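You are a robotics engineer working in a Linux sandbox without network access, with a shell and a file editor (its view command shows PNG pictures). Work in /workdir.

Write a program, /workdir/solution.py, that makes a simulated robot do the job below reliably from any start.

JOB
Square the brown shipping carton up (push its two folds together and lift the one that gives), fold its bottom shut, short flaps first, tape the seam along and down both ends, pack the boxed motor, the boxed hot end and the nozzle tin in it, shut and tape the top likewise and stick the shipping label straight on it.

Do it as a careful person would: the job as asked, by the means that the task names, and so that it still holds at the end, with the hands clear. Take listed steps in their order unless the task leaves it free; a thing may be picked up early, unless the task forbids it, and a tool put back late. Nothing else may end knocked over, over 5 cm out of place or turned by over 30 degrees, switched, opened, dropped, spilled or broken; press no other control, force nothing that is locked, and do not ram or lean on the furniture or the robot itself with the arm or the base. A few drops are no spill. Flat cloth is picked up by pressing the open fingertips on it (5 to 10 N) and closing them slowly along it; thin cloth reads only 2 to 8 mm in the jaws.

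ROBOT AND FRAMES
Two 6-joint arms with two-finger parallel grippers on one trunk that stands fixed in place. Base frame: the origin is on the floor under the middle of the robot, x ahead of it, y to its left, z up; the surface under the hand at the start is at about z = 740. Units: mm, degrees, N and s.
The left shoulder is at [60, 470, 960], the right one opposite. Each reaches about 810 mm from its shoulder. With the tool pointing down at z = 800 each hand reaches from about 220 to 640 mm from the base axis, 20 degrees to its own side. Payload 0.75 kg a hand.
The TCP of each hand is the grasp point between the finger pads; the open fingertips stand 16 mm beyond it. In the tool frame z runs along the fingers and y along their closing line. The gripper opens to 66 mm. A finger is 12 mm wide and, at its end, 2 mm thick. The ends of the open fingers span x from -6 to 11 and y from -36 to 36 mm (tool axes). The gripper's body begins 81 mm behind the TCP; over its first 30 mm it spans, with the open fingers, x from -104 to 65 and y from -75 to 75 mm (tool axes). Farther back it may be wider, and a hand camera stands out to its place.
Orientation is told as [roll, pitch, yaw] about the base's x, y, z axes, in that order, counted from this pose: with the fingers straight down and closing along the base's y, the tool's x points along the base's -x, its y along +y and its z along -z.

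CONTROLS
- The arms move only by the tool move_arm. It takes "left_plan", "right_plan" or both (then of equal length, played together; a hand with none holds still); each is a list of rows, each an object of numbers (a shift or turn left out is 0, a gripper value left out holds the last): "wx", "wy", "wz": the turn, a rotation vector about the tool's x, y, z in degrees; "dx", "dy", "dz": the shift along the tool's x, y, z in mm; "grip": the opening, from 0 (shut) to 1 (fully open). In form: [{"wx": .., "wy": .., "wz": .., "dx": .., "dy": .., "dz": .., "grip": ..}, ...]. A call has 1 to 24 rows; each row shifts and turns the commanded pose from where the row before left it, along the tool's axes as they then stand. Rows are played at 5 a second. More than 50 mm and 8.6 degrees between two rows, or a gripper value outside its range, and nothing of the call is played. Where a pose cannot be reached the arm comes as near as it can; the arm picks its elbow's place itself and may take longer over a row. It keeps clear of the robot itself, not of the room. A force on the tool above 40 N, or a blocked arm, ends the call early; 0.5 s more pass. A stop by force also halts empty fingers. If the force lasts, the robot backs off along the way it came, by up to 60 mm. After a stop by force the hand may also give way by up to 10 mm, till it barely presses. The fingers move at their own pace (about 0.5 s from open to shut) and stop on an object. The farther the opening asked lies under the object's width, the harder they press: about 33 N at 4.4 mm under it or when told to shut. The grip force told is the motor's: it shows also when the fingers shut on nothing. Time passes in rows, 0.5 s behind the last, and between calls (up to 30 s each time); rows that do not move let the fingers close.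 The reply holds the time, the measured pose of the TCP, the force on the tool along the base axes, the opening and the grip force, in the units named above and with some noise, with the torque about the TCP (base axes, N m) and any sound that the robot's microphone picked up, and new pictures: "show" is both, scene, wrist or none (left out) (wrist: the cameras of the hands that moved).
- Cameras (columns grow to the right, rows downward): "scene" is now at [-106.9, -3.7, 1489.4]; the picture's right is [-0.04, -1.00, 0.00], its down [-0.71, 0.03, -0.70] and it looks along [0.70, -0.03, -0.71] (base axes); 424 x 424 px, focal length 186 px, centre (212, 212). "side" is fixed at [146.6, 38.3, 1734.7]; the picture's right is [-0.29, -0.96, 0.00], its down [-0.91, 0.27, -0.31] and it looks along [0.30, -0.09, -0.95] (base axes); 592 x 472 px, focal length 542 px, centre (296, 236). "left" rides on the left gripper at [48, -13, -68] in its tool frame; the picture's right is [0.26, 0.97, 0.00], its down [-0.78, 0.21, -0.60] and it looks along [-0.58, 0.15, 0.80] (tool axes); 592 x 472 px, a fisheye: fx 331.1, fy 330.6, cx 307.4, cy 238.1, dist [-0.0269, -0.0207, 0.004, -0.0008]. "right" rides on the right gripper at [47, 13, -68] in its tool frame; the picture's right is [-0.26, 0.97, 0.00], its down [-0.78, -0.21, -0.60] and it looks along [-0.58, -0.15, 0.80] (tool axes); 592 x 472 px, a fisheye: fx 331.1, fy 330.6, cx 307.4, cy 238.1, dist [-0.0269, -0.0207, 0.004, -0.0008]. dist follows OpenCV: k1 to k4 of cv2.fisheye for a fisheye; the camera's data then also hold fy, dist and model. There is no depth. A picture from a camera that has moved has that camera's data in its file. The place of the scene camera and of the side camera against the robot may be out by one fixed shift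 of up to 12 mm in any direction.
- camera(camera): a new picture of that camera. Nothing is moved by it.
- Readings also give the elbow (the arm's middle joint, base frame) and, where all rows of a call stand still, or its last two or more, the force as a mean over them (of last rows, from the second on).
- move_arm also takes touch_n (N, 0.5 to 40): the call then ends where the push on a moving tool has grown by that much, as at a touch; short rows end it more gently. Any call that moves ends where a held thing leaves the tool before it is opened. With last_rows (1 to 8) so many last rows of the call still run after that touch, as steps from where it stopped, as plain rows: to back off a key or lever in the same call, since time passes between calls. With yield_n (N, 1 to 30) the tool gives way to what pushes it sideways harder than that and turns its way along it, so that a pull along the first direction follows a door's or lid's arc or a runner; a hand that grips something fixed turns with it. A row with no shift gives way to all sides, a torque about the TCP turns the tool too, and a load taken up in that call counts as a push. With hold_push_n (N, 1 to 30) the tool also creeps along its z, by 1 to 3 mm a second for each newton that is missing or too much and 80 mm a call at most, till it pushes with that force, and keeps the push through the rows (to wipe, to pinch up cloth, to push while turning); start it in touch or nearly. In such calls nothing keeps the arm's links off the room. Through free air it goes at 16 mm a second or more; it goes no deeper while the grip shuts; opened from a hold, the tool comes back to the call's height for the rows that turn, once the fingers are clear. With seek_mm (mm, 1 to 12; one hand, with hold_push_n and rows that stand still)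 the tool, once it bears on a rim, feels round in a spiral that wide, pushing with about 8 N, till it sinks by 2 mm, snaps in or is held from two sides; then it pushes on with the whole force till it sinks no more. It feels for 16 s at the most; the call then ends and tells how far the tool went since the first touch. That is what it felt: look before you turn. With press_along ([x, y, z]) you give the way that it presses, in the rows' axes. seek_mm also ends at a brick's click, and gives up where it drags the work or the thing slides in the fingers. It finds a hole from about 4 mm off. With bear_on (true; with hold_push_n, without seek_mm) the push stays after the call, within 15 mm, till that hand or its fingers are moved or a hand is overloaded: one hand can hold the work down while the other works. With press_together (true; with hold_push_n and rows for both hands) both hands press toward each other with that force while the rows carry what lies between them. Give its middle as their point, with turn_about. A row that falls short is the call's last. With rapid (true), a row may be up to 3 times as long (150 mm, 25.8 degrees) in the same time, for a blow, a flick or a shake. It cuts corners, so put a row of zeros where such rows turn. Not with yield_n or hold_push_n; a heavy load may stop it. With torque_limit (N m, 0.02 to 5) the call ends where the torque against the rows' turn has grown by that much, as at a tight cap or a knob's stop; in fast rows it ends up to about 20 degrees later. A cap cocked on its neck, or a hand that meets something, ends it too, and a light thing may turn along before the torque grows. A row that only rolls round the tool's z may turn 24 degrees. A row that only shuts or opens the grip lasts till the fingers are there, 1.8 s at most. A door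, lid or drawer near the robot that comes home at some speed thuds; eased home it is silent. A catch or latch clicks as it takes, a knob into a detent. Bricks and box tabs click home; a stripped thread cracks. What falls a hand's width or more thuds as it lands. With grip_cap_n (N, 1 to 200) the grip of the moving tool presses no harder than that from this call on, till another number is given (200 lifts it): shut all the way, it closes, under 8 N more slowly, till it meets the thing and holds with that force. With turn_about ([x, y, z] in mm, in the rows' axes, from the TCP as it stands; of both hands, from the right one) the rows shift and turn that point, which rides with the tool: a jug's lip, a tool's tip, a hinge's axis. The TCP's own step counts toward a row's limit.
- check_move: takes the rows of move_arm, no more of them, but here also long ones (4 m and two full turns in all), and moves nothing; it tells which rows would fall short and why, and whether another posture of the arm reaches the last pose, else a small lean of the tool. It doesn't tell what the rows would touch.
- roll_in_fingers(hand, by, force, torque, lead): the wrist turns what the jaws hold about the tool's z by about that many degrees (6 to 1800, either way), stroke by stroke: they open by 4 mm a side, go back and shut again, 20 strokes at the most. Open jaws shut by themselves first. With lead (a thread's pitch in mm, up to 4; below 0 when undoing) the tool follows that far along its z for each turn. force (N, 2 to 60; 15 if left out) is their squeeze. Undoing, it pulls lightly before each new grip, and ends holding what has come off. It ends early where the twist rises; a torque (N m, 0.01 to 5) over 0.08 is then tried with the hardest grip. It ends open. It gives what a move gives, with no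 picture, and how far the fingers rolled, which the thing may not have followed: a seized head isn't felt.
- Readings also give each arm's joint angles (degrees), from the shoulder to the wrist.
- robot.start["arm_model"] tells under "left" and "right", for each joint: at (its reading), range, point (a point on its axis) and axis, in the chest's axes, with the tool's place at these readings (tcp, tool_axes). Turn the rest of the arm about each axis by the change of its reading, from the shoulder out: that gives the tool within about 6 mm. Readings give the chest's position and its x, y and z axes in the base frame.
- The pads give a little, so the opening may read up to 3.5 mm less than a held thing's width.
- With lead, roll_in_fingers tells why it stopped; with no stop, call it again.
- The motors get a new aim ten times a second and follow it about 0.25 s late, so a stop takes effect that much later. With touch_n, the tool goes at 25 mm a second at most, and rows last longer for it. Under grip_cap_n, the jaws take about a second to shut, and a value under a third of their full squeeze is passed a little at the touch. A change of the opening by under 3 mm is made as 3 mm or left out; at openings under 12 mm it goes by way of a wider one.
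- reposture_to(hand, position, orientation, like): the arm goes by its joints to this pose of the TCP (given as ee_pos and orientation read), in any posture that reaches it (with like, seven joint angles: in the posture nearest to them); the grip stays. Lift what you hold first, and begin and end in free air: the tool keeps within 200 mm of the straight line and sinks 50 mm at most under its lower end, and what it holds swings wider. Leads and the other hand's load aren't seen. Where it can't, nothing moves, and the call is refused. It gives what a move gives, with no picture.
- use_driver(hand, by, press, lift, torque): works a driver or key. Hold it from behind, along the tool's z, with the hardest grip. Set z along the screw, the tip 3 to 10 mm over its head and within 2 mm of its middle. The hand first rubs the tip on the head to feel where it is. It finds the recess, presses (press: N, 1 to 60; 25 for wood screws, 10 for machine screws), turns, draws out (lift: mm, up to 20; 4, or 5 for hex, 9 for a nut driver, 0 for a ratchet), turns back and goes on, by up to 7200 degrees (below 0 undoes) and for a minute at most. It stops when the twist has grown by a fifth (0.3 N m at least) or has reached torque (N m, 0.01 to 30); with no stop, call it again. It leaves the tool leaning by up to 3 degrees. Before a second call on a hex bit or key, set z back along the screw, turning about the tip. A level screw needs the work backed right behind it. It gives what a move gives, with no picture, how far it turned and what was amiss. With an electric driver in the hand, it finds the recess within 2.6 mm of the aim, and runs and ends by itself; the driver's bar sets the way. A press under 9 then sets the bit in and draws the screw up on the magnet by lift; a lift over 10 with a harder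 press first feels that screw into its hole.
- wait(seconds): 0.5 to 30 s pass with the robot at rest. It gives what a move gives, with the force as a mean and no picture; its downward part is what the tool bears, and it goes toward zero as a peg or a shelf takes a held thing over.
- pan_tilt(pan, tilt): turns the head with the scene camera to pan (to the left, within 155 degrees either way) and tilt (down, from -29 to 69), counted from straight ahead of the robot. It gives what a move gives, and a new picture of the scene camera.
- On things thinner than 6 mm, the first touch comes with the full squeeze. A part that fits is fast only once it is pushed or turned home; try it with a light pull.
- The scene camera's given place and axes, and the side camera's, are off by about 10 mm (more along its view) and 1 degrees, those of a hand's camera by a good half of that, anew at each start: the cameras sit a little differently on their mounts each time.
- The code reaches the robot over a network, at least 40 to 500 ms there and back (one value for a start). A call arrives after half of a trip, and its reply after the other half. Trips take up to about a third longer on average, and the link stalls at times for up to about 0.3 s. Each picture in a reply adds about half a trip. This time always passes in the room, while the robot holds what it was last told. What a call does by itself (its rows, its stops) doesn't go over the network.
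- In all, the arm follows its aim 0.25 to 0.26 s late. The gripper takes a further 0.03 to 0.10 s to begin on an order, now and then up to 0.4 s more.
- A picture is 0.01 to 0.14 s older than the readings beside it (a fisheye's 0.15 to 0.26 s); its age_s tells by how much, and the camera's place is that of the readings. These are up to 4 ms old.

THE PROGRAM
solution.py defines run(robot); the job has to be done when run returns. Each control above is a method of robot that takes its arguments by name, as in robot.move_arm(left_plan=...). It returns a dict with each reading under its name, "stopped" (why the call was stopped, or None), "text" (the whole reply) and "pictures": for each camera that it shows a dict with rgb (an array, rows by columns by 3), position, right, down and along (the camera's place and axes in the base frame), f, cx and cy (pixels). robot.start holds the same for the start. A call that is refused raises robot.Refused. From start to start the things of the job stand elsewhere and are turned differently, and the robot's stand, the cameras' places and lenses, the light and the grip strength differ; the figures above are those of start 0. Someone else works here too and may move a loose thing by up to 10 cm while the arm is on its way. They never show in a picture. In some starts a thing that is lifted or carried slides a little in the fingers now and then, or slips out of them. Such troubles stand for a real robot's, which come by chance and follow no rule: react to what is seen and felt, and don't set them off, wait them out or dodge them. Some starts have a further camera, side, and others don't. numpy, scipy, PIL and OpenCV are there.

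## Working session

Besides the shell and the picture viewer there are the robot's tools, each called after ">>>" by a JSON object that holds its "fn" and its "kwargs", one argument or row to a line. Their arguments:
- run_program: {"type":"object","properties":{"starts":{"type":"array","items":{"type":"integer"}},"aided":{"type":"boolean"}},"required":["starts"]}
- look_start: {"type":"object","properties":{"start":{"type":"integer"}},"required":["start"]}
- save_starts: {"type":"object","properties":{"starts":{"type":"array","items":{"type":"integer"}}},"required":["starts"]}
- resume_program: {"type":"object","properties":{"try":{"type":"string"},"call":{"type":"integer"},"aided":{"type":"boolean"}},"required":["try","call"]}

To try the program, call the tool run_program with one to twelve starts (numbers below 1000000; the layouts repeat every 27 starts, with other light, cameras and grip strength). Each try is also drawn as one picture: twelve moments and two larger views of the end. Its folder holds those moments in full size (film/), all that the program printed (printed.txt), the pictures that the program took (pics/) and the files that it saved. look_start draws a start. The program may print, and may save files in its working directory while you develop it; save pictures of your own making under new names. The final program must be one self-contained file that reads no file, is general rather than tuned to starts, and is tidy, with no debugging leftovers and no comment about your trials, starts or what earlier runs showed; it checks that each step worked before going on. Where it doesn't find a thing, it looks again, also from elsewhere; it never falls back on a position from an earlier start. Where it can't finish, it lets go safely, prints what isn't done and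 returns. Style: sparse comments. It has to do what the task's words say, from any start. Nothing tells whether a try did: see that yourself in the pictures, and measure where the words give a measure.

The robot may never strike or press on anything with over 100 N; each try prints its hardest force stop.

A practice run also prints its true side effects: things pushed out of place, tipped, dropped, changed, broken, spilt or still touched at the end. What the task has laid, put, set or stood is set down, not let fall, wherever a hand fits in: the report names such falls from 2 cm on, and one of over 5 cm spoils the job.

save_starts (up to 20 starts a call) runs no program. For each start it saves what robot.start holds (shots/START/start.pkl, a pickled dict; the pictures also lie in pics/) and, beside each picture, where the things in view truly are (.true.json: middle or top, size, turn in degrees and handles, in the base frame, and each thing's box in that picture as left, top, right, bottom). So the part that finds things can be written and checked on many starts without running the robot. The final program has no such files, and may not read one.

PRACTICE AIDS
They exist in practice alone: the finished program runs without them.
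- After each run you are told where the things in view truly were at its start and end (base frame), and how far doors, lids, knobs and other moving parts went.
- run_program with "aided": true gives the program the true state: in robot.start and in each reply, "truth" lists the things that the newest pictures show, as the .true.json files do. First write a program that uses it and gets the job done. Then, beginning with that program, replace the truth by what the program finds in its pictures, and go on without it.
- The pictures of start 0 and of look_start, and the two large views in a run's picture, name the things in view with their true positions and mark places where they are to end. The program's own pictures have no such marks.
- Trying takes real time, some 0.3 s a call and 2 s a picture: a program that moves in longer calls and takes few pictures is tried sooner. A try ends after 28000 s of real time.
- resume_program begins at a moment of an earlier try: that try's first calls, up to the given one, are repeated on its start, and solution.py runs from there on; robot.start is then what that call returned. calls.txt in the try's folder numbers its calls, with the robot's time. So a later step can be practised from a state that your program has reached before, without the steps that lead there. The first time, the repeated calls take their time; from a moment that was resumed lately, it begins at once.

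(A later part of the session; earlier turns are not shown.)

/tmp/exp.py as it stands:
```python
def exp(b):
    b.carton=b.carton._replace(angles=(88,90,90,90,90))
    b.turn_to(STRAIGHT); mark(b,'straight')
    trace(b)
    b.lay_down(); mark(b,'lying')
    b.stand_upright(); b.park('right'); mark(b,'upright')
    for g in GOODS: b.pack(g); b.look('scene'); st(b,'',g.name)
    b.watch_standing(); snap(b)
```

```bash
cd /workdir && ls && wc -l src/*.py final.py solution.py && cat sm.sh && cat src/exp.py && ls runs | tail -15
```

```text
__pycache__
ba.py
build.sh
cal
crop.py
dev.py
dry.py
dry_extra.py
ed.py
final.py
last.sh
ld.py
lg.py
mont.py
pics
py
reg.py
runs
sfm.py
shots
sm.sh
solution.py
src
start0
t1.py
t10.py
t11.py
t12.py
t13.py
t14.py
t15.py
t16.py
t17.py
t18.py
t2.py
t20.py
t21.py
t22.py
t3.py
t30.py
t31.py
t32.py
t4.py
t40.py
t5.py
t6.py
t7.py
t8.py
t9.py
v
vd.py
    45 src/base0.py
   128 src/bot1.py
   113 src/calib.py
    44 src/cam.py
   123 src/devrig.py
    32 src/exp.py
    30 src/exp_all.py
    23 src/exp_flip.py
    21 src/exp_fold.py
    23 src/exp_gun.py
    14 src/exp_label.py
    22 src/exp_long.py
    63 src/exp_old1.py
    24 src/exp_sq.py
    25 src/exp_stand.py
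    54 src/exp_tape15.py
   599 src/job.py
   129 src/kin.py
    19 src/main.py
   199 src/rig.py
   259 src/see.py
  1362 final.py
  1518 solution.py
  4869 total
# sm.sh NNN : short summary of a batch
for d in /workdir/runs/$1_*; do echo "== ${d##*_}: $(grep MARK $d/log.txt | awk '{printf "%s:%s ",substr($2,1,4),$3}')"; grep -hE "TAPE|TROUBLE|STOP|DEVERR|thud|FAIL" $d/log.txt | sed -E 's/([01]) /\1/g; s/_run_[a-z_]*:[0-9]*//g' | cut -c1-150 | head -${2:-8}; done
def wrapm(name,after):
    f=getattr(Job,name)
    def g(s,*a):
        r=f(s,*a)
        try: after(s,*a)
        except Exception as e: print('DEVERR',repr(e))
        return r
    setattr(Job,name,g)
def traced(b,name,*hands):
    f=getattr(Job,name)
    def g(s,*a):
        go=Job.go; trace(s,*hands)
        try: return f(s,*a)
        finally: Job.go=go
    setattr(Job,name,g)
for _n in ('survey','slide_flat','open_tube','square_up','fold_shut','tape_seam','lay_down','turn_over','pack_goods'): wrapm(_n,lambda s,n=_n:mark(s,n))
wrapm('pack',lambda s,g:st(s,'',g.name))
def _tr(s,*a):
    import traceback
    Exception.__init__(s,*a); print('TROUBLE',DEV[0].robot.n,str(s)[:90],[f'{f.name}:{f.lineno}' for f in traceback.extract_stack() if f.name not in('g','go','move','play','repeat','_tr','both','run','main_run','<module>')][-3:])
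Trouble.__init__=_tr
_init=Job.__init__
def init(s,r): _init(s,r); DEV[:]=[s]
Job.__init__=init
if not RESUME:
    def run(robot):
        try: main_run(Counter(robot))
        except Exception as e:
            import traceback; print('FAIL',repr(e),[f'{f.name}:{f.lineno}' for f in traceback.extract_tb(e.__traceback__)][-4:])
        finally: mark(DEV[0],'end'); pickle.dump(LOG,open('log.pkl','wb')); print('cpu',round(time.process_time()))
_sit=Job.seam_is_taped
Job.seam_is_taped=lambda s:_sit(s) or True
098_start18
098_start19
098_start21
098_start8
099_start1
099_start10
099_start11
099_start12
099_start13
099_start14
099_start15
099_start17
099_start18
099_start8
100_start15
```

```bash
cd /workdir && cat src/main.py && sed -n 1,300p src/job.py
```

```text
def run(robot):
    job = Job(robot)
    steps = [('look over the bench', job.survey), ('square the carton up', job.square_up),
             ('fold the bottom shut', job.fold_shut), ('tape the bottom', job.tape_seam),
             ('turn the carton over', job.turn_over), ('pack the goods', job.pack_goods),
             ('fold the top shut', job.fold_shut), ('tape the top', job.tape_seam), ('stick the label on', job.label_carton)]
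    try:
        while steps:
            steps[0][1]()
            del steps[0]
        print('The carton is packed, taped and labelled.')
    except (Trouble, robot.Refused) as trouble:
        print(f'Not done: {", ".join(name for name, _ in steps)} ({trouble}).')
        with suppress(Trouble, robot.Refused):
            job.let_go()
    with suppress(Trouble, robot.Refused):
        job.park(*HANDS)


# ---------------------------------------------------------------- the job

STRAIGHT, SLANTED, TAPING = Place(A(395, 15, BENCH), -90), Place(A(403, -40, BENCH), -45), Place(A(395, -44, BENCH), -36)
GOODS = (Good('boxed motor', (72, 50, 42), (-0.3, 1, 0.3), 0, 14, -16),
         Good('boxed hot end', (96, 48, 30), (-0.5, 0, 0.5), 8, 16, 16),
         Good('nozzle tin', (53, 53, 24), (1, -0.7, -0.3), -68, -21, 0))
SKEW, FLAP = (80, 100), (-40, 110)
PIVOT = A(3, 0, 10)


def blade(c, s, turn, depth, z, tilt=57, width=66):
    """The pose with the lower fingertip at depth past the near edge of the lying carton."""
    R = aim(c.yaw + 90 + turn, tilt, -90)
    return Pose(c.at(s, depth - 126, z) - R @ A(2.5, width / 2 + 3, 16), R)


def between(a, b, t):
    return Place(a.p + (b.p - a.p) * t, a.yaw + wrap(b.yaw - a.yaw) * t)


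class Job(Rig):
    def __init__(self, robot):
        super().__init__(robot)
        self.carton, self.model = Place(A(440, 0, BENCH), -88, (2,)), lying
        self.gun, self.gun_rest, self.reach, self.droop = Place(A(380, -295, BENCH), 0), None, None, None
        self.board, self.flat = Place(A(445, 330, BENCH), -90), Place(A(520, 15, BENCH), -90)
        self.taped, self.labelled, self.packed, self.views, self.loads = False, False, [], [], {}

    def both(self, pose, *steps, **options):
        return self.go(**{h: [pose(h, *step) for step in steps] for h in HANDS}, **options)

    def find(self, what, hands, target, far, tilt, fit, least):
        """Looks at the target, again from elsewhere if need be, until the fit is good."""
        for k, aside in enumerate((0 * X, A(30, 50, 30), A(-20, -50, 40))):
            self.go(**{h: vantage(h, target + aside, far, tilt) for h in hands}, swing=True, rest=2, grip=1)
            self.take_command(*hands)
            self.views = [self.look(camera) for camera in (*hands, 'scene')]
            found = fit(self.views, k)
            if found.match > least:
                return found
        raise Trouble(f'the {what} was not found')

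    def watch(self, *hinges, rise=0):
        middle = np.clip(self.carton.p, A(390, -40, 0), A(470, 40, 0)) + (750 if self.model is lying else 850) * Z
        self.carton = self.find('carton', HANDS, middle, 390, 20, lambda views, k: locate(
            views, self.model, self.carton, 120 + 30 * k, 28 + 20 * k, hinges, rise), 0.25)

    def watch_standing(self):
        self.watch(SKEW, *[FLAP] * (0 if self.taped else 4))

    def repeat(self, step, done, tries=3):
        """Takes the step until it is done, with a fresh look after any trouble."""
        reason = 'it did not come out as it should'
        for _ in range(tries):
            if done():
                return
            try:
                step()
            except Trouble as trouble:
                reason = trouble
                self.let_go()
                self.watch((0, 110), *[FLAP] * (0 if self.taped else len(self.carton.angles) - 1))
        if not done():
            raise Trouble(reason)

    def put_down(self, hand):
        """Sets what the hand carries down where it belongs."""
        place = self.loads.pop(hand)
        self.move(hand, place + 240 * Z, swing=True, speed=25)
        self.move(hand, place + 45 * Z, speed=25)
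        self.move(hand, place + Z, speed=6)
        self.grip(hand, min(1, (self.width(hand) + 25) / 66), grip_cap_n=200)
        self.move(hand, place + 130 * Z, speed=25)

    def let_go(self):
        self.loads = {h: place for h, place in self.loads.items() if self.width(h) > 15}
        for hand in HANDS:
            if hand not in self.loads:
                if self.shut[hand] and self.width(hand) > 1:
                    with suppress(Trouble):
                        self.touch_down(hand, 5, 150)
                self.withdraw(hand)
        for hand in list(self.loads):
            with suppress(Trouble):
                self.move(hand, self.pose(hand) + 90 * Z, speed=12)
            try:
                self.put_down(hand)
            except Trouble:
                self.withdraw(hand)

    def seize(self, hand, thing, shape, grasp, width, force):
        """Comes down on the thing, following it if it has moved, and checks that it sits rightly in the jaws."""
        def look_closely(degrees):
            return locate([self.look(hand)], shape, thing, 42, degrees * (len(shape().blocks) > 0), rise=1)

        opening = min(1, (width + 26) / 66)
        self.move(hand, grasp(thing) + 42 * Z - 90 * grasp(thing).R[:, 2], swing=True, grip=opening)
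        for _ in range(4):
            self.move(hand, grasp(thing) + 42 * Z, speed=20)
            self.settle(hand)
            before, thing = thing, look_closely(12)
            if thing.match < 0.3:
                raise Trouble('a thing was no longer where it had been seen')
            if thing.near(before, 5, 4):
                break
        self.move(hand, grasp(thing), speed=10)
        self.grip(hand, 0, grip_cap_n=force)
        held = look_closely(6)
        if abs(self.width(hand) - width) > 4.5 or held.match < 0.3 or abs((held.p - thing.p) @ self.pose(hand).R[:, 0]) > 13:
            self.grip(hand, opening, grip_cap_n=200)
            raise Trouble('a thing was not gripped well')
        self.loads[hand] = grasp(thing)
        return thing

    @property
    def top(self):
        return 179.0 if self.model is upside_down else 105.0

    # ------------------------------------------------------------ squaring up

    def level(self):
        """Finds the bench's height, and room to open the carton beside the board with the goods."""
        self.watch(rise=1)
        self.shift = (BENCH - self.carton.p[2]) * Z
        self.carton = self.carton._replace(p=self.carton.p + self.shift)
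        self.board = self.find('order board', ['left'], self.board.p, 380, 0,
                               lambda views, k: locate(views, board_shape, self.board, 100, 25), 0.3)
        room = (self.flat.at(-190, -12) - self.board.at(75, 0)) @ self.board.along
        self.flat = self.flat._replace(p=self.flat.at(np.clip(40 - room, 0, 35), 0))

    def slide_flat(self):
        def press(hand, c, z, force=0):
            s, height = (-160, 8) if hand == 'left' else (105, 12)
            return self.pressing(hand, tip(c.at(s, -20, height + z), aim(-40 * SIDE[hand], 10)), -force * Z)

        c = self.carton
        self.both(press, (c, 80), swing=True, grip=0)
        self.both(press, (c, 12))
        self.both(press, (c, 0, 8), speed=8)
        self.both(press, (between(c, self.flat, 0.5), 0, 8), (self.flat, 0, 8), speed=14)
        self.both(press, (self.flat, 90))
        self.carton = self.flat._replace(angles=c.angles)
        self.watch()

    def take_back_flap(self):
        """The left hand holds the carton down while the right works a finger under the top flap and pinches it."""
        def edge(s, depth, z, *more):
            return blade(c, s, 15, depth, z + floor, *more)

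        c, floor = self.carton, 0
        hold = tip(c.at(-55, -20, 12), aim(-45, 10))
        self.go(left=hold + 80 * Z, right=edge(90, -18, 70, 45), swing=True, grip=1)
        self.go(left=hold + 12 * Z, right=edge(90, -18, 8))
        self.settle(*HANDS)
        self.touch_down('right')
        floor = self.pose('right').p[2] + self.pose('right').R[2] @ A(2.5, 36, 16) - BENCH
        self.go(left=self.pressing('left', hold, -12 * Z), right=edge(90, -12, 2), speed=6)
        self.settle('right', within=1.2)
        self.move('right', edge(90, 8, 1.5), edge(90, 11, 9), edge(90, 13, 18, 66), speed=5)
        self.move('right', *[edge(125 if k % 2 else 80, 19 + 7 * k, 19, 68) for k in range(4)], speed=12)
        self.move('right', edge(120, 44, 28, 61, 3), grip=0, speed=8, rest=3)
        self.move('left', hold + 90 * Z)
        if not 1.2 < self.width('right') < 5:
            raise Trouble('the flap was not caught')

    def open_tube(self):
        """Pushes the left fold toward the right one while that side is lifted."""
        def push(a, force=0, gap=0, rise=0):
            lean = min(0.6 * a - 10, 46)
            pose = tip(c.at(-40 - 150 * cos(a) - gap, -12, 5 * abs(sin(lean)) + rise), aim(c.yaw, lean))
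            return self.pressing('left', pose, force * (c.along - 0.4 * Z))

        def lift(a, force=0):
            return self.pressing('right', blade(c, 130, 12, 36, max(28, 8 + 150 * sin(a)), min(90, 58 + 0.7 * a), 3), -force * c.along)

        self.repeat(self.slide_flat, lambda: self.carton.near(self.flat, 15, 5) and self.carton.p[1] < self.flat.p[1] + 9)
        c = self.carton
        self.take_back_flap()
        self.move('right', lift(0), speed=10)
        self.move('left', push(0, 0, 19, 80), swing=True, grip=0.7)
        self.move('left', push(0, 0, 19, 20))
        self.settle('left', within=3)
        self.move('left', push(0, 0, 19, -3), push(0, 3, 0, -1), speed=8)
        steps = (15, 6), (22, 7), (30, 7), (45, 6), (60, 6), (75, 6), (90, 6), (100, 6)
        self.go(left=[push(*step) for step in steps], right=[lift(*step) for step in steps], speed=9)
        span = (self.pose('right').p - self.pose('left').p) @ c.along
        self.go(left=[push(65, 0, 0, 6), push(40, 0, 0, 12), push(20, 0, 20, 150)], right=[lift(90)] * 3, speed=20)
        if not 120 < span < 235:
            self.move('right', lift(45), lift(0), speed=15)
            raise Trouble('the carton did not open')
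        self.set_tube_down()

    def set_tube_down(self):
        c, start, end = self.carton, self.aimed('right'), A(425, -100, BENCH + 249)
        self.park('left')
        path = []
        for k in (0, 15, 30, 45, 60, 75, 90):
            p = start.p + (end - start.p) * k / 90
            path.append(Pose(A(*p[:2], BENCH + 25 + 249 * sin(k) + 150 * cos(k)), rot(c.along, -k) @ start.R))
        self.move('right', *path, speed=20)
        down = Pose(end, path[-1].R)
        self.move('right', down - 6 * Z, speed=8)
        self.grip('right', 0.5)
        self.move('right', down.about(end, rot(heading(-45), 15)) + 45 * Z, speed=15)
        self.move('right', self.aimed('right') + A(-50, -70, 30))
        self.model = upside_down
        self.carton = Place(A(*end[:2], BENCH) - 45 * c.along - 75 * heading(c.yaw + 50), c.yaw, (50, 0, 0, 0, 0))
        self.watch((25, 100))

    def push_folds_together(self):
        """Holds the long flaps next to the two folds and pushes them on past square, since the card springs back."""
        def pinch(hand, c, skew, force=0, rise=0):
            arm = -SIDE[hand] * (72 * c.along + 76.5 * heading(c.yaw + skew))
            pose = Pose(c.p + arm + (241 + rise) * Z, aim(c.yaw + 90 - 90 * SIDE[hand], 43))
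            return self.pressing(hand, pose, -force * unit(arm))

        c, skew = self.carton, self.carton.angles[0]
        self.both(pinch, (c, skew, 0, 60), swing=True, grip=0.42)
        self.settle(*HANDS, within=3)
        self.both(pinch, (c, skew), speed=15)
        self.both(pinch, (c, skew), grip=0, rest=2)
        self.both(pinch, *[(STRAIGHT, a, a / 24) for a in np.linspace(skew + 25, 137, 5)], speed=14, rest=2)
        self.both(pinch, (STRAIGHT, 110, 2), (STRAIGHT, 82), speed=16)
        self.both(pinch, (STRAIGHT, 82), grip=0.5, rest=1)
        self.both(pinch, (STRAIGHT, 82, 0, 60))
        self.carton = STRAIGHT._replace(angles=(80, *c.angles[1:]))
        self.watch((25, 105))

    def square_up(self):
        self.level()
        self.repeat(self.open_tube, lambda: self.model is upside_down, 4)
        self.repeat(self.push_folds_together, lambda: self.carton.angles[0] > 72)

    def turn_to(self, goal):
        def astride(hand, c, gap=0, force=0, rise=0):
            """Open fingers on either side of an upright edge."""
            k, askew = SIDE[hand], np.clip(-45 - c.yaw, -20, 20)
            inward = k * heading(c.yaw - 40)
            point = c.at(k * (23 * cos(45 + askew) - 113.5), k * (78.5 - 23 * sin(45 + askew)), self.top - 30 + rise)
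            pose = tip(point - (3 + gap) * inward, aim(c.yaw + askew + 45 - 90 * k, 30))
            return self.pressing(hand, pose, force * inward, point)

        def turn_carton():
            c = self.carton
            self.both(astride, (c, 45, 0, 110), swing=True, grip=0.7)
            self.both(astride, (c, 45))
            self.both(astride, *[(between(c, goal, t), 0, 1.5) for t in np.linspace(0, 1, 5)], speed=14)
            self.both(astride, (goal, 45), speed=20)
            self.both(astride, (goal, 45, 0, 110))
            self.carton = goal._replace(angles=c.angles)
            self.watch_standing()

        self.repeat(turn_carton, lambda: self.carton.near(goal, 16, 4.5))

    # ------------------------------------------------------------ folding

    def bend_in(self, hinge, out, lean, force, start):
        """Bends two opposite flaps in at once, each with the pad of the outer finger."""
        def with_pad(hand, share, push=0, rise=0):
            f = np.interp(share, (-1, 0, 1), (min(start[hand], 1.4 * start[hand]) - 10, start[hand] - 5, 90))
            face, R = out[hand] * cos(f) + Z * sin(f), rot(np.cross(Z, out[hand]), 25) @ lean[hand]
            point = hinge[hand] + 58 * (Z * cos(f) - out[hand] * sin(f)) + CARD * face + rise * Z
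            return self.pressing(hand, tip(point - 15 * np.sign(out[hand] @ R[:, 1]) * R[:, 1], R), -push * face)

        self.both(with_pad, (-1, 0, 75), swing=True, grip=0.45)
        self.both(with_pad, (-1, 0, 30))
        self.settle(*HANDS, within=3)
        self.both(with_pad, (-1,), *[(share, min(force, 19 * share)) for share in np.linspace(0, 1, 7)], speed=9, rest=1)
        self.both(with_pad, (0.75,), (0.45,), (0.45, 0, 70), speed=20)

    def fold_short_flaps(self):
        """Folds them so far in that they spring back no higher than about level."""
        def with_tip(hand, f, rise=0):
            R = rot(c.across, -SIDE[hand] * max(0, 150 - f) / 4) @ aim(c.yaw + 90, 15)
            return tip(hinge[hand] + 15 * c.across + 42 * (Z * cos(f) - out[hand] * sin(f)) + rise * Z, R)

        c = self.carton
        out = {h: -SIDE[h] * c.along for h in HANDS}
        hinge = {h: c.at(-110 * SIDE[h], 0.8 * (c.angles[0] - 90) * SIDE[h], self.top - 7) for h in HANDS}
        if min(c.angles[2::2]) < 35:
            self.bend_in(hinge, out, {h: aim(c.yaw + 90, 10) for h in HANDS}, 5, dict(left=c.angles[4], right=c.angles[2]))
        self.both(with_tip, (55, 80), swing=True, grip=0)
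        self.both(with_tip, (55, 15))
        self.settle(*HANDS, within=3)
        self.both(with_tip, *[(f, -5) for f in (70, 85, 100, 115, 130)], (150,), (170,), speed=8, rest=2)
        self.both(with_tip, (150,), (120,), (90,), (55, 20), (55, 85), speed=25)
        self.carton = c._replace(angles=(90, c.angles[1], 92, c.angles[3], 92))
        self.watch((40, 120), FLAP, FLAP, FLAP, FLAP)

    def trap_short_flaps(self):
        """Holds both down with the flanks of the open right fingers, and turns the long flaps over them by their corners."""
        def pinch(hand, f, back=0, rise=0):
            k = SIDE[hand]
            point = c.at(-k * (88 + back), k * (76.7 - 60 * sin(f)), self.top - 2 + 60 * cos(f) + rise)
            return Pose(point, rot(c.along, k * f) @ aim(c.yaw + 90 - 90 * k, 78, 180))

        def wedge(z, lean=14):
            return tip(c.p - 40 * heading(c.yaw + c.angles[0]) + (self.top + z) * Z, aim(c.yaw + 90, lean, 180))
```

```bash
cd /workdir && sed -n 300,600p src/job.py
```

```text
            return tip(c.p - 40 * heading(c.yaw + c.angles[0]) + (self.top + z) * Z, aim(c.yaw + 90, lean, 180))

        def turn_in(hand, f):
            self.move(hand, pinch(hand, f, 60, 70), swing=True, grip=0.8)
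            self.move(hand, pinch(hand, f, 60))
            self.settle(hand, within=2.5)
            self.move(hand, pinch(hand, f), speed=15)
            self.grip(hand, 0)
            self.move(hand, *[pinch(hand, a, 0, -2) for a in np.linspace(f + 15, 78, 5)], speed=20, rest=2)

        c = self.carton
        self.move('right', wedge(105, 32), swing=True, grip=1)
        self.move('right', wedge(30))
        self.settle('right')
        self.move('right', wedge(-22), speed=8)
        turn_in('left', c.angles[3])
        self.grip('right', 0.4)
        self.move('right', wedge(30), wedge(105, 32), wedge(105, 32) + 200 * c.along, speed=25)
        turn_in('right', c.angles[1])
        self.both(pinch, (60,), (43,), speed=25)
        self.both(pinch, (43,), grip=0.25, rest=2)
        self.both(pinch, (43, 60), (43, 70, 90), speed=20)
        self.carton = c._replace(angles=(c.angles[0], 38, 90, 38, 90))
        self.watch_standing()

    def fold_long_flaps(self):
        self.turn_to(SLANTED)
        c = self.carton
        self.bend_in({h: c.at(-11 * SIDE[h], 75 * SIDE[h], self.top - CARD) for h in HANDS}, {h: SIDE[h] * c.across for h in HANDS},
                     {h: aim(c.yaw + 90 - 90 * SIDE[h], 30) for h in HANDS}, 9, dict(left=c.angles[3], right=c.angles[1]))
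        self.carton = c._replace(angles=(c.angles[0], 50, c.angles[2], 50, c.angles[4]))
        self.watch_standing()

    def fold_shut(self):
        self.repeat(self.fold_short_flaps, lambda: min(self.carton.angles[2::2]) > 76)
        self.repeat(self.trap_short_flaps, lambda: min(self.carton.angles[1::2]) > 27)
        self.repeat(self.fold_long_flaps, lambda: min(self.carton.angles[1::2]) > 42)

    # ------------------------------------------------------------ taping

    def take_gun(self):
        def grasp(at, aside=0 if self.gun_rest else 7):
            """A little aside, for the label feeder stands close by."""
            R = aim(min(at.yaw, bearing('right', at.at(*HANDLE)) - 7), 40, 180)
            return Pose(at.at(*HANDLE) + aside * at.across + 11 * R[:, 2], R)

        self.gun = self.find('tape gun', ['right'], self.gun.at(95, 0, 50), 300, 0,
                             lambda views, k: locate(views, gun_shape, self.gun, 120, 30 + 70 * k), 0.33)
        self.gun = self.seize('right', self.gun, gun_shape, grasp, 22, 200)
        take = grasp(self.gun, 0)
        self.loads['right'] = self.gun_rest = self.gun_rest or grasp(self.gun, 16)
        self.reach, self.droop = (self.gun.at(*ROLLER) - take.p - take.R @ PIVOT) @ rot(Z, self.gun.yaw), 44
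        self.move('right', grasp(self.gun) + 40 * Z, speed=8)
        self.move('right', take + 42 * Z - 90 * take.R[:, 2], take + 280 * Z, speed=20)

    def roller(self, point, way, lean, forward=0, down=0):
        """The right hand's pose with the gun's roller at the point, headed that way and pressing with these forces."""
        G = frame(np.cross(Z, way), way * sin(lean) - Z * cos(lean))
        R = G @ aim(0, self.droop, 180)
        return self.pressing('right', Pose(point - G @ self.reach - R @ PIVOT, R), forward * way - down * Z, point)

    def seat_gun(self):
        """Stands the gun on its roller and turns the fingers on the handle to the angle that reaches the whole seam."""
        point, way = self.gun.at(100, 10, BOARD + 12), heading(110)
        self.move('right', self.roller(point + 170 * Z, way, -10), swing=True, speed=25)
        self.move('right', self.roller(point + 20 * Z, way, -10), speed=25)
        for self.droop in (self.droop, 34):
            self.move('right', self.roller(point, way, -10, 0, 12), speed=8)
        self.move('right', self.roller(point + 220 * Z, way, -10), speed=25)
        self.gauge_gun()

    def gauge_gun(self):
        """Sees how the gun has settled in the fingers."""
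        self.move('right', self.roller(self.carton.at(165, 0, self.top + 40), -self.carton.along, 0), swing=True, speed=25)
        p, R = self.pose('right')
        pivot, G = p + R @ PIVOT, R @ aim(0, self.droop, 180).T
        self.move('left', vantage('left', pivot + 90 * G[:, 0], 320, 52), swing=True, grip=1, rest=2)
        W = G @ rot(X, 90)
        views = [View(v.pic, (v.p - pivot) @ W, W.T @ v.R, v.mask) for v in map(self.look, ('left', 'right', 'scene'))]
        found = locate(views, held_gun_shape, Place((self.reach + HANDLE - ROLLER) @ rot(X, 90), 0), 21, 25, rise=1)
        if found.match < 0.23 or self.width('right') < 17:
            raise Trouble('the tape gun does not sit well in the hand')
        self.reach, self.droop = found.p @ rot(Z, found.yaw) @ rot(X, -90) + ROLLER - HANDLE, self.droop - found.yaw

    def run_tape(self):
        """Rolls up one end, along the seam and down the other, and tells whether the strip stayed whole."""
        c, end, self.heard = self.carton, 110 + CARD + 12, ''

        def roll(*steps, speed=8, rest=0):
            self.move('right', *[self.roller(c.at(-s, 0, self.top + z), -c.along, *more) for s, z, *more in steps], speed=speed, rest=rest)

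        def hold(s, t, turn, tilt, rise, force=0):
            return self.pressing('left', tip(c.at(s, t, self.top + rise), aim(c.yaw + turn, tilt)), -force * Z)

        astride, beside = (-50, 0, 0, 35), (0, 58, -55, 55)
        self.move('left', hold(*astride, 100), swing=True, grip=0.85)
        self.move('left', hold(*astride, 60))
        self.settle('left')
        self.move('left', hold(*astride, 20, 10), hold(*astride, 0, 17), speed=6)
        roll((-end - 35, 0, 0), (-end - 25, -52, 8), speed=15)
        self.settle('right')
        roll((-end, -52, 8, 5), (-end, 0, 8, 6.5), (-end + 4, 24, 4, 3), speed=6)
        roll((-103, 12, 0, 0, 10), (-55, 12, -8, 0, 14))
        self.move('left', hold(*astride, 30), hold(*beside, 30), grip=0.3, speed=20)
        self.move('left', hold(*beside, 0, 15), speed=10)
        roll((100, 12, -15, 0, 12), (110, 12, -45, 0, 6), (end + 12, 10, -55, 0, 4), (end + 8, -4, -55))
        roll((end, 0, -58, -4), (end, -45, -58, -8), speed=6, rest=1)
        whole = 'snap' not in self.heard
        roll((end + 30, -45, -45), speed=6)
        roll((end + 45, -40, -10), (end + 45, 40, 0), speed=15)
        self.move('left', hold(*beside, 70))
        self.park('left')
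        roll((-100, 50, 0), speed=25)
        return whole

    def seam_is_taped(self):
        """Looks for tape, deeper in colour or shinier than the card, on both sides of the seam and down either end."""
        def taped(view, middle, normal):
            points = np.array([patch(middle + t * c.across, 3 * np.cross(normal, c.across), 2 * c.across).reshape(-1, 3)
                               for t in (-7, 7, -50, 50)])
            light = np.log(view.sample(points).mean(1) + 15)
            red, _, blue = (light[:2] - light[2:].mean(0)).T
            return view.sample(points, view.mask).min() > 250 and min(red.clip(0) + np.abs(red - blue)) > 0.1

        def facing_end(k):
            return Pose(c.at(-165 * k, 25 * k, self.top + 25), aim(c.yaw + 65 - 90 * k, 25))

        c = self.carton
        self.go(**{h: facing_end(SIDE[h]) for h in HANDS}, swing=True, rest=2)
        views = [self.look(h) for h in HANDS]
        along = [any(taped(view, c.at(s, 0, self.top), Z) for view in self.views[:2] + views) for s in range(-95, 96, 10)]
        ends = [taped(view, c.at(-113.5 * SIDE[h], 0, self.top - down), c.along) for h, view in zip(HANDS, views) for down in (14, 26, 38)]
        print('TAPE', np.array(along, int), np.array(ends, int), [max([0] + [d for d in range(10, 90, 2) if taped(view, c.at(-113.5 * SIDE[h], 0, self.top - d), c.along)]) for h, view in zip(HANDS, views)])
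        return np.mean(along) > 0.85 and all(ends)

    def tape_once(self):
        self.turn_to(TAPING)
        self.take_gun()
        self.gauge_gun()
        for _ in range(3):
            if not 24 < self.droop < 41.5:
                self.seat_gun()
        self.carton = self.find('carton', ['left'], self.carton.at(0, 0, 110), 390, 20, lambda views, k: locate(
            views, self.model, self.carton, 110, 20), 0.25)
        if not self.carton.near(TAPING, 22, 6):
            raise Trouble('the carton has moved')
        whole = self.run_tape()
        self.put_down('right')
        self.carton = self.carton._replace(angles=(90,) * 5)
        self.watch(SKEW)
        self.taped = self.seam_is_taped() and whole
        self.watch_standing()

    def tape_seam(self):
        self.repeat(self.tape_once, lambda: self.taped)

    # ------------------------------------------------------------ turning over

    def lay_down(self):
        """Takes the carton between both hands by its ends and lays it on its side."""
        def squeeze(hand, c, z, turn, gap=0, force=0):
            point = c.at(-SIDE[hand] * (114 + gap), 0, z)
            pose = tip(point, rot(c.along, -turn) @ aim(c.yaw + 90 - 90 * SIDE[hand], 83))
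            return self.pressing(hand, pose, SIDE[hand] * force * c.along, point)

        self.turn_to(STRAIGHT)
        c, end = Place(self.carton.at(0, -30), self.carton.yaw), Place(STRAIGHT.at(0, 85), -90)
        self.both(squeeze, (c, 260, 0, 30), swing=True, grip=1)
        self.grip('right', 0)
        self.both(squeeze, (c, 120, 0, 20))
        self.both(squeeze, (c, 120, 0, 0, 6), (c, 150, 0, 0, 6), speed=12)
        self.both(squeeze, *[(between(c, end, a / 90), 150 - a / 8 + 25 * sin(2 * a), a, 0, 6) for a in (25, 45, 65, 90)], speed=20)
        self.both(squeeze, (end, 101, 90, 0, 6), (end, 104, 90, 20), speed=10)
        self.both(squeeze, (end, 240, 60, 35))
        self.model, self.carton = on_side, end._replace(angles=(90,))
        self.watch(SKEW)

    def stand_upright(self):
        c = self.carton
        take = Pose(c.at(45, -113, 155), aim(c.yaw + 118, 88, -90))
        ready = take - 60 * take.R[:, 2]
        self.park('left')
        self.move('right', ready + 110 * Z, swing=True, grip=0.6)
        self.move('right', ready)
        self.settle('right')
        self.move('right', take, speed=12)
        self.grip('right', 0)
        if not 1.2 < self.width('right') < 6:
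            raise Trouble('the flap was not caught')
        end = STRAIGHT.at(45, 76.5, 166)
        path = [Pose(take.p + (end - take.p) * a / 90 + (25 + 55 * sin(2 * a)) * Z,
                     rot(Z, (STRAIGHT.yaw - c.yaw) * a / 90) @ rot(c.along, -a) @ take.R) for a in (0, 25, 45, 65, 90)]
        self.move('right', *path, speed=15)
        self.move('right', path[-1] - 29 * Z, speed=8)
        self.grip('right', 0.5)
        self.move('right', path[-1] + 50 * Z, speed=20)
        self.model, self.carton, self.taped = upright, STRAIGHT._replace(angles=(90, 0, 0, 0, 0)), False
        self.watch_standing()

    def turn_over(self):
        self.repeat(self.lay_down, lambda: self.model is on_side)
        self.repeat(self.stand_upright, lambda: self.model is upright)

    # ------------------------------------------------------------ packing

    def spread_long_flaps(self):
        """Bends them outward, for the hand is as wide as the carton."""
        def within(hand, f, force=0, rise=0):
            out = -SIDE[hand] * c.across
            way, face = Z * cos(f) + out * sin(f), out * cos(f) - Z * sin(f)
            point = c.at(0, 0, self.top - 2 + rise) + 77 * out + 55 * way - 5 * face
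            return self.pressing(hand, tip(point, aim(c.yaw + 90 - 90 * SIDE[hand] - 15, 40)), force * face)

        c = self.carton
        self.both(within, (-25, 0, 60), swing=True, grip=0)
        self.settle(*HANDS, within=4)
        self.both(within, (-25,), *[(f, f / 7) for f in (0, 20, 40, 55)], speed=12, rest=2)
        self.both(within, (45,), (10,), (-10, 0, 60), speed=20)
        self.watch_standing()

    def pack(self, good):
        def grasp(at):
            return Pose(at.at(0, 0, low), aim(wrap(at.yaw + 70, 180) - 70, good.lean))

        board, (_, width, height) = self.board.at(0, 0, BOARD), good.size
        c, low = self.carton, max(height - 6, 28)
        above = Pose(c.at(good.spot / 2, 0, 212 + low), aim(c.yaw, 10))
        put = Pose(c.at(good.spot, 2.1 * good.roll, 10 + low * cos(good.roll) + width / 2 * abs(sin(good.roll))),
                   rot(c.along, good.roll) @ aim(c.yaw, good.lean))
        found = self.find(good.name, ['left'], board + A(-25, 0, 25), 310, 0, lambda views, k: spot_good(views[:1], good, board, 180), 0.4)
        take = grasp(self.seize('left', found, good.shape, grasp, width, 16))
        self.move('left', take + 30 * Z, speed=10)
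        self.move('left', take + 205 * Z, above)
        self.move('left', put + 75 * Z, speed=20)
        self.settle('left')
        self.move('left', put, speed=9, rest=1)
        self.grip('left', (width + 9) / 66, grip_cap_n=200)
        self.move('left', put + 100 * Z, speed=12)
        del self.loads['left']
        self.move('left', above)
        self.find(good.name, ['left'], c.at(0, 0, 30), 330, 0, lambda views, k: spot_good(views[:1], good, c.at(0, 0, 7), 100), 0.3)
        self.packed.append(good)
        self.watch_standing()

    def pack_goods(self):
        self.repeat(self.spread_long_flaps, lambda: max(self.carton.angles[1::2]) < -14)
        for good in GOODS:
            self.repeat(lambda: self.pack(good), lambda: good in self.packed, 4)

    # ------------------------------------------------------------ labelling

    def take_label(self):
        feeder = Place(A(410, -425, BENCH + 89), 0)
        label = self.find('label', ['right'], feeder.p, 230, 0, lambda views, k: locate(views[:1], label_shape, feeder, 120, 40), 0.45)
        take = Pose(label.at(-53, -30, 1), aim(label.yaw + 55, 80, 90))
        ready = take - 60 * take.R[:, 2]
        self.move('right', ready + 100 * Z, swing=True, grip=0.35)
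        self.move('right', ready)
        self.move('right', take, speed=10)
        self.settle('right')
        self.grip('right', 0)
        self.move('right', take - 15 * label.along + 5 * Z, take - 25 * label.along + 50 * Z, speed=7)
        goal = Place(self.carton.at(0, -28, self.top), self.carton.yaw)
        put = take.about(label.p, rot(Z, goal.yaw - label.yaw)) + (goal.at(-10, 0, 12) - label.p)
        self.move('right', take + 150 * Z, put + 70 * Z, swing=True, speed=25)
        self.move('right', put, speed=7)
        return goal

    def see_label(self, goal):
        return self.find('label', ['left'], goal.p, 290, 20, lambda views, k: locate(views, label_shape, goal, 60, 30), 0.35)

    def stick_label(self):
        goal = self.take_label()
        for _ in range(4):
            label = self.see_label(goal)
            if label.near(goal, 5, 1.5):
                break
            self.move('right', self.aimed('right').about(label.p, rot(Z, goal.yaw - label.yaw)) + (goal.p - label.p), speed=6, rest=1)

        def dab(s):
            pose = tip(label.at(s, 0), aim(label.yaw - 15, 42))
            self.move('left', pose + 50 * Z, swing=True, grip=0.6)
            self.move('left', pose + 10 * Z, self.pressing('left', pose, -10 * Z), speed=8)

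        dab(25)
        clear = self.aimed('right') + 4 * Z
        self.move('right', clear, grip=0.12, rest=3)
        self.move('right', clear - 25 * clear.R[:, 2], clear - 48 * clear.R[:, 2] + 6 * Z, speed=8)
        self.move('right', self.aimed('right') + 100 * Z)
        self.park('right')
        self.move('left', self.aimed('left') + 50 * Z)
        for s in (-42, -8, 42):
            dab(s)
            self.move('left', self.aimed('left') + 50 * Z)
        if not self.see_label(goal).near(goal, 22, 5):
            raise Trouble('the label is not straight')
        self.labelled = True

    def label_carton(self):
        self.repeat(self.stick_label, lambda: self.labelled)
```

```bash
cd /workdir && cat src/rig.py
```

```text
# ---------------------------------------------------------------- moving and looking

HOME = A(15, -25, 115, 0, 80, 10)
SURVEY = ((15, -25, 115, 0, 80, 10), (0, 35, 80, 70, 110, -30), (0, 15, 135, 100, 95, -65), (25, -20, 135, 80, 35, -120),
          (45, 20, 60, -30, 90, -105), (70, 5, 130, -105, 55, -135), (60, -10, 125, -105, 35, -10), (65, 10, 125, -80, 50, 100),
          (35, 25, 45, 25, 100, 35), (-5, 20, 90, 45, 50, 140), (-5, 5, 125, 100, 35, 70))
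STIFF = A(48, 265, 227, 85, 60, 7.2)
LOW, HIGH = A(-170, -100, 15, -168, -100, -169), A(170, 69, 175, 168, 124, 169)


class Trouble(Exception):
    """A step that did not work."""


def solve(hand, pose):
    q = joints_for(hand, *pose)
    return q if q is not None and (LOW < q).all() and (q < HIGH).all() else None


def lag(hand, q, way):
    """How far the joints trail their command under gravity and friction."""
    points, axes, p, R = chain(hand, q)
    lever = (axes * np.cross(p - 90 * R[:, 2] - points, -Z)).sum(1) / 1000
    return way * (A(0.15, 0.3, 0.5, 0.32, 0.25, 0.3) + A(0, 0.6, 0, 0, 0, 0) * lever) - A(0, 1.7, 0.5, 5, 6, 0) * lever


class Rig:
    def __init__(self, robot):
        self.robot, self.reply = robot, robot.start
        self.zero, self.mount, self.way, self.trim = ({h: np.zeros(6) for h in HANDS} for _ in range(4))
        self.scene_error, self.masks, self.shift = np.zeros(6), {}, np.zeros(3)
        self.sent = {h: self.reading(h) for h in HANDS}
        self.goal = {h: self.joints(h) for h in HANDS}
        self.shut, self.heard = dict.fromkeys(HANDS, False), ''

    def reading(self, hand):
        R = Rot.from_euler('xyz', self.reply[hand + '_orientation'], degrees=True).as_matrix() @ R0
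        return Pose(A(*self.reply[hand + '_ee_pos']), R)

    def joints(self, hand):
        return joint_reading(self.reply, hand) + self.zero[hand]

    def at(self, hand, q):
        return Pose(*chain(hand, q)[2:]) + self.shift

    def pose(self, hand):
        return self.at(hand, self.joints(hand))

    def aimed(self, hand):
        return self.at(hand, self.goal[hand])

    def force(self, hand):
        return A(*self.reply[hand + '_contact_force'])

    def width(self, hand):
        return self.reply[hand + '_gripper_width']

    def play(self, paths, grip=None, show=None, **options):
        """Sends the hands' joint paths as rows."""
        rows, steps = {h: [] for h in paths}, []
        for step, qs in enumerate(zip(*paths.values())):
            ends = {}
            for h, q in zip(paths, qs):
                self.way[h] = np.clip(self.way[h] + (q - self.goal[h]) / 0.15, -1, 1)
                self.goal[h], self.shut[h] = q, self.shut[h] if grip is None else grip == 0
                p, R = chain(h, q - self.zero[h] + self.trim[h] + lag(h, q, self.way[h]))[2:]
                ends[h] = p - self.sent[h].p, rotvec(self.sent[h].R.T @ R)
            n = int(max(max(norm(d) / 49, norm(w) / 8.5) for d, w in ends.values())) + 1
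            steps += [step] * n
            for h, (d, w) in ends.items():
                for _ in range(n):
                    p, R = self.sent[h]
                    row = dict(zip(('dx', 'dy', 'dz', 'wx', 'wy', 'wz'), map(float, np.append(d @ R, w) / n)))
                    rows[h].append(row if grip is None else dict(row, grip=float(grip)))
                    self.sent[h] = Pose(p + d / n, R @ turned(w / n))
        for i in range(0, len(steps), 24):
            pictures = dict(show=show) if show and i + 24 >= len(steps) else {}
            self.reply = self.robot.move_arm(**{h + '_plan': r[i:i + 24] for h, r in rows.items()}, **pictures, **options)
            self.heard += ''.join(re.findall('heard:(.*)', self.reply['text']))
            if self.reply['stopped']:
                for h in paths:
                    self.sent[h], self.goal[h] = self.reading(h), self.joints(h)
                parted = re.search(r'row (\d+) \((left|right) hand\): the held thing', self.reply['stopped'])
                if not parted or self.shut[parted[2]]:
                    raise Trouble('an arm was ' + self.reply['stopped'].split(';')[0])
                step = steps[min(i + int(parted[1]), len(steps) - 1)]  # open fingers only lost touch with something
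                return self.play({h: path[step:] for h, path in paths.items()}, grip, show, **options)

    def go(self, speed=35, swing=False, rest=0, **options):
        """Moves the hands named left and right through a pose or a list of poses, on straight lines or by their joints."""
        routes = {h: options.pop(h) for h in HANDS if h in options}
        routes = {h: [r] if isinstance(r, Pose) else r for h, r in routes.items()}
        paths = {h: [self.goal[h]] for h in routes}
        for poses in zip(*routes.values()):
            legs = {h: self.leg(h, paths[h][-1], pose, swing) for h, pose in zip(routes, poses)}
            n = 1
            for h, leg in legs.items():
                marks = [chain(h, leg(t))[2:] for t in np.linspace(0, 1, 5)]
                for (p0, Ra), (p1, Rb) in zip(marks, marks[1:]):
                    n = max(n, int(4 * max(norm(p1 - p0), 5.5 * norm(rotvec(Ra.T @ Rb))) / speed) + 1)
            for h, leg in legs.items():
                paths[h] += [leg(i / n) for i in range(1, n + 1)]
        if swing:
            self.trim.update({h: np.zeros(6) for h in routes})
        return self.play({h: path[1:] + path[-1:] * rest for h, path in paths.items()}, **options)

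    def leg(self, hand, q0, pose, swing):
        def reach(target):
            q = solve(hand, target - self.shift)
            if q is None:
                raise Trouble(f'the {hand} hand cannot reach {target.p.round()}')
            return q

        if swing:
            q1 = reach(pose)
            return lambda t: q0 + (q1 - q0) * t
        p, R = self.at(hand, q0)
        w = rotvec(R.T @ pose.R)
        return lambda t: reach(Pose(p + (pose.p - p) * t, R @ turned(w * t))) if t else q0

    def pressing(self, hand, pose, force, point=None):
        """The pose to command so that the soft arm, held at pose, pushes with force."""
        q = self.leg(hand, self.goal[hand], pose, True)(1)
        points, axes = chain(hand, q)[:2]
        torque = (axes * np.cross((pose.p if point is None else point) - points, force)).sum(1) / 1000
        return self.at(hand, q + np.degrees(torque / STIFF))

    def move(self, hand, *poses, **options):
        return self.go(**{hand: list(poses)}, **options)

    def settle(self, *hands, within=1.5):
        """Trims the command until the free hands are where they were sent."""
        for _ in range(3):
            off = [h for h in hands if norm(self.pose(h).p - self.aimed(h).p) > within]
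            if not off:
                break
            for h in off:
                miss = self.goal[h] - self.joints(h)
                miss[np.abs(miss) < 0.12] = 0
                self.trim[h] = np.clip(self.trim[h] + miss * (miss * self.way[h] >= 0), -2, 2)
                self.way[h] = np.where(miss == 0, self.way[h], np.sign(miss))
            self.play({h: [self.goal[h]] for h in off})

    def touch_down(self, hand, step=3, most=27):
        """Lowers the hand step by step until it bears on something."""
        free = np.inf
        for _ in range(most // step):
            self.move(hand, self.aimed(hand) - step * Z)
            free = min(self.force(hand)[2], free + 1)
            if self.force(hand)[2] > min(free + 6, 20):
                return
        raise Trouble('the bench was not felt')

    def grip(self, hand, opening, **options):
        return self.play({hand: [self.goal[hand]] * 3}, grip=opening, **options)

    def park(self, *hands, **options):
        return self.go(**{h: self.at(h, HOME) for h in hands}, swing=True, **options)

    def withdraw(self, hand):
        """Loosens the fingers, backs out and raises the arm."""
        with suppress(Trouble):
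            self.play({hand: [self.joints(hand)] * 3})
            self.grip(hand, 0.5 if self.width(hand) > 60 else min(1, (self.width(hand) + 12) / 66), grip_cap_n=200)
            self.move(hand, self.aimed(hand) - 55 * self.aimed(hand).R[:, 2] + 8 * Z, speed=12)
        with suppress(Trouble):
            self.move(hand, self.at(hand, self.goal[hand] - A(0, 22, 0, 0, 0, 0)), swing=True, speed=20)

    def look(self, camera):
        view = View(self.robot.camera(camera=camera)['pictures'][camera])
        if camera not in HANDS:
            return View(view.pic, view.p + self.scene_error[:3] + self.shift, turned(self.scene_error[3:]) @ view.R)
        p, R = corrected(view, camera, joint_reading(self.reply, camera), self.zero[camera], self.mount[camera])
        return View(view.pic, p + self.shift, R, self.masks[camera] if self.width(camera) > 62 else past_fingers(view.rgb))

    def take_command(self, *hands, within=4.0):
        """Restates a free hand's commanded pose, which the robot alters wherever it keeps an arm clear of itself."""
        for h in hands:
            if norm(self.pose(h).p - self.aimed(h).p) >= within:
                angles = Rot.from_matrix(self.sent[h].R @ R0).as_euler('xyz', degrees=True)
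                with suppress(self.robot.Refused):
                    self.reply = self.robot.reposture_to(hand=h, position=self.sent[h].p.tolist(), orientation=angles.tolist(),
                                                         like=self.reply[h + '_joint angles'])

    def survey(self):
        """Looks at the bench from many postures and learns from that where the hands and cameras truly are."""
        shots = []
        self.take_command(*HANDS, within=0)
        for q in SURVEY:
            self.go(**{h: self.at(h, q) for h in HANDS}, swing=True, speed=42, rest=2, grip=1, show='wrist')
            shots += [(h, joint_reading(self.reply, h), View(self.reply['pictures'][h])) for h in HANDS]
        self.masks = {h: open_view([view.rgb for hand, _, view in shots if hand == h]) for h in HANDS}
        arms, self.scene_error, agreeing = calibrate(shots, self.look('scene'), self.masks)
        if agreeing < 500:
            raise Trouble('the cameras could not be calibrated')
        for h, (zero, mount) in arms.items():
            self.zero[h], self.mount[h], self.goal[h] = zero, mount, self.goal[h] + zero
```

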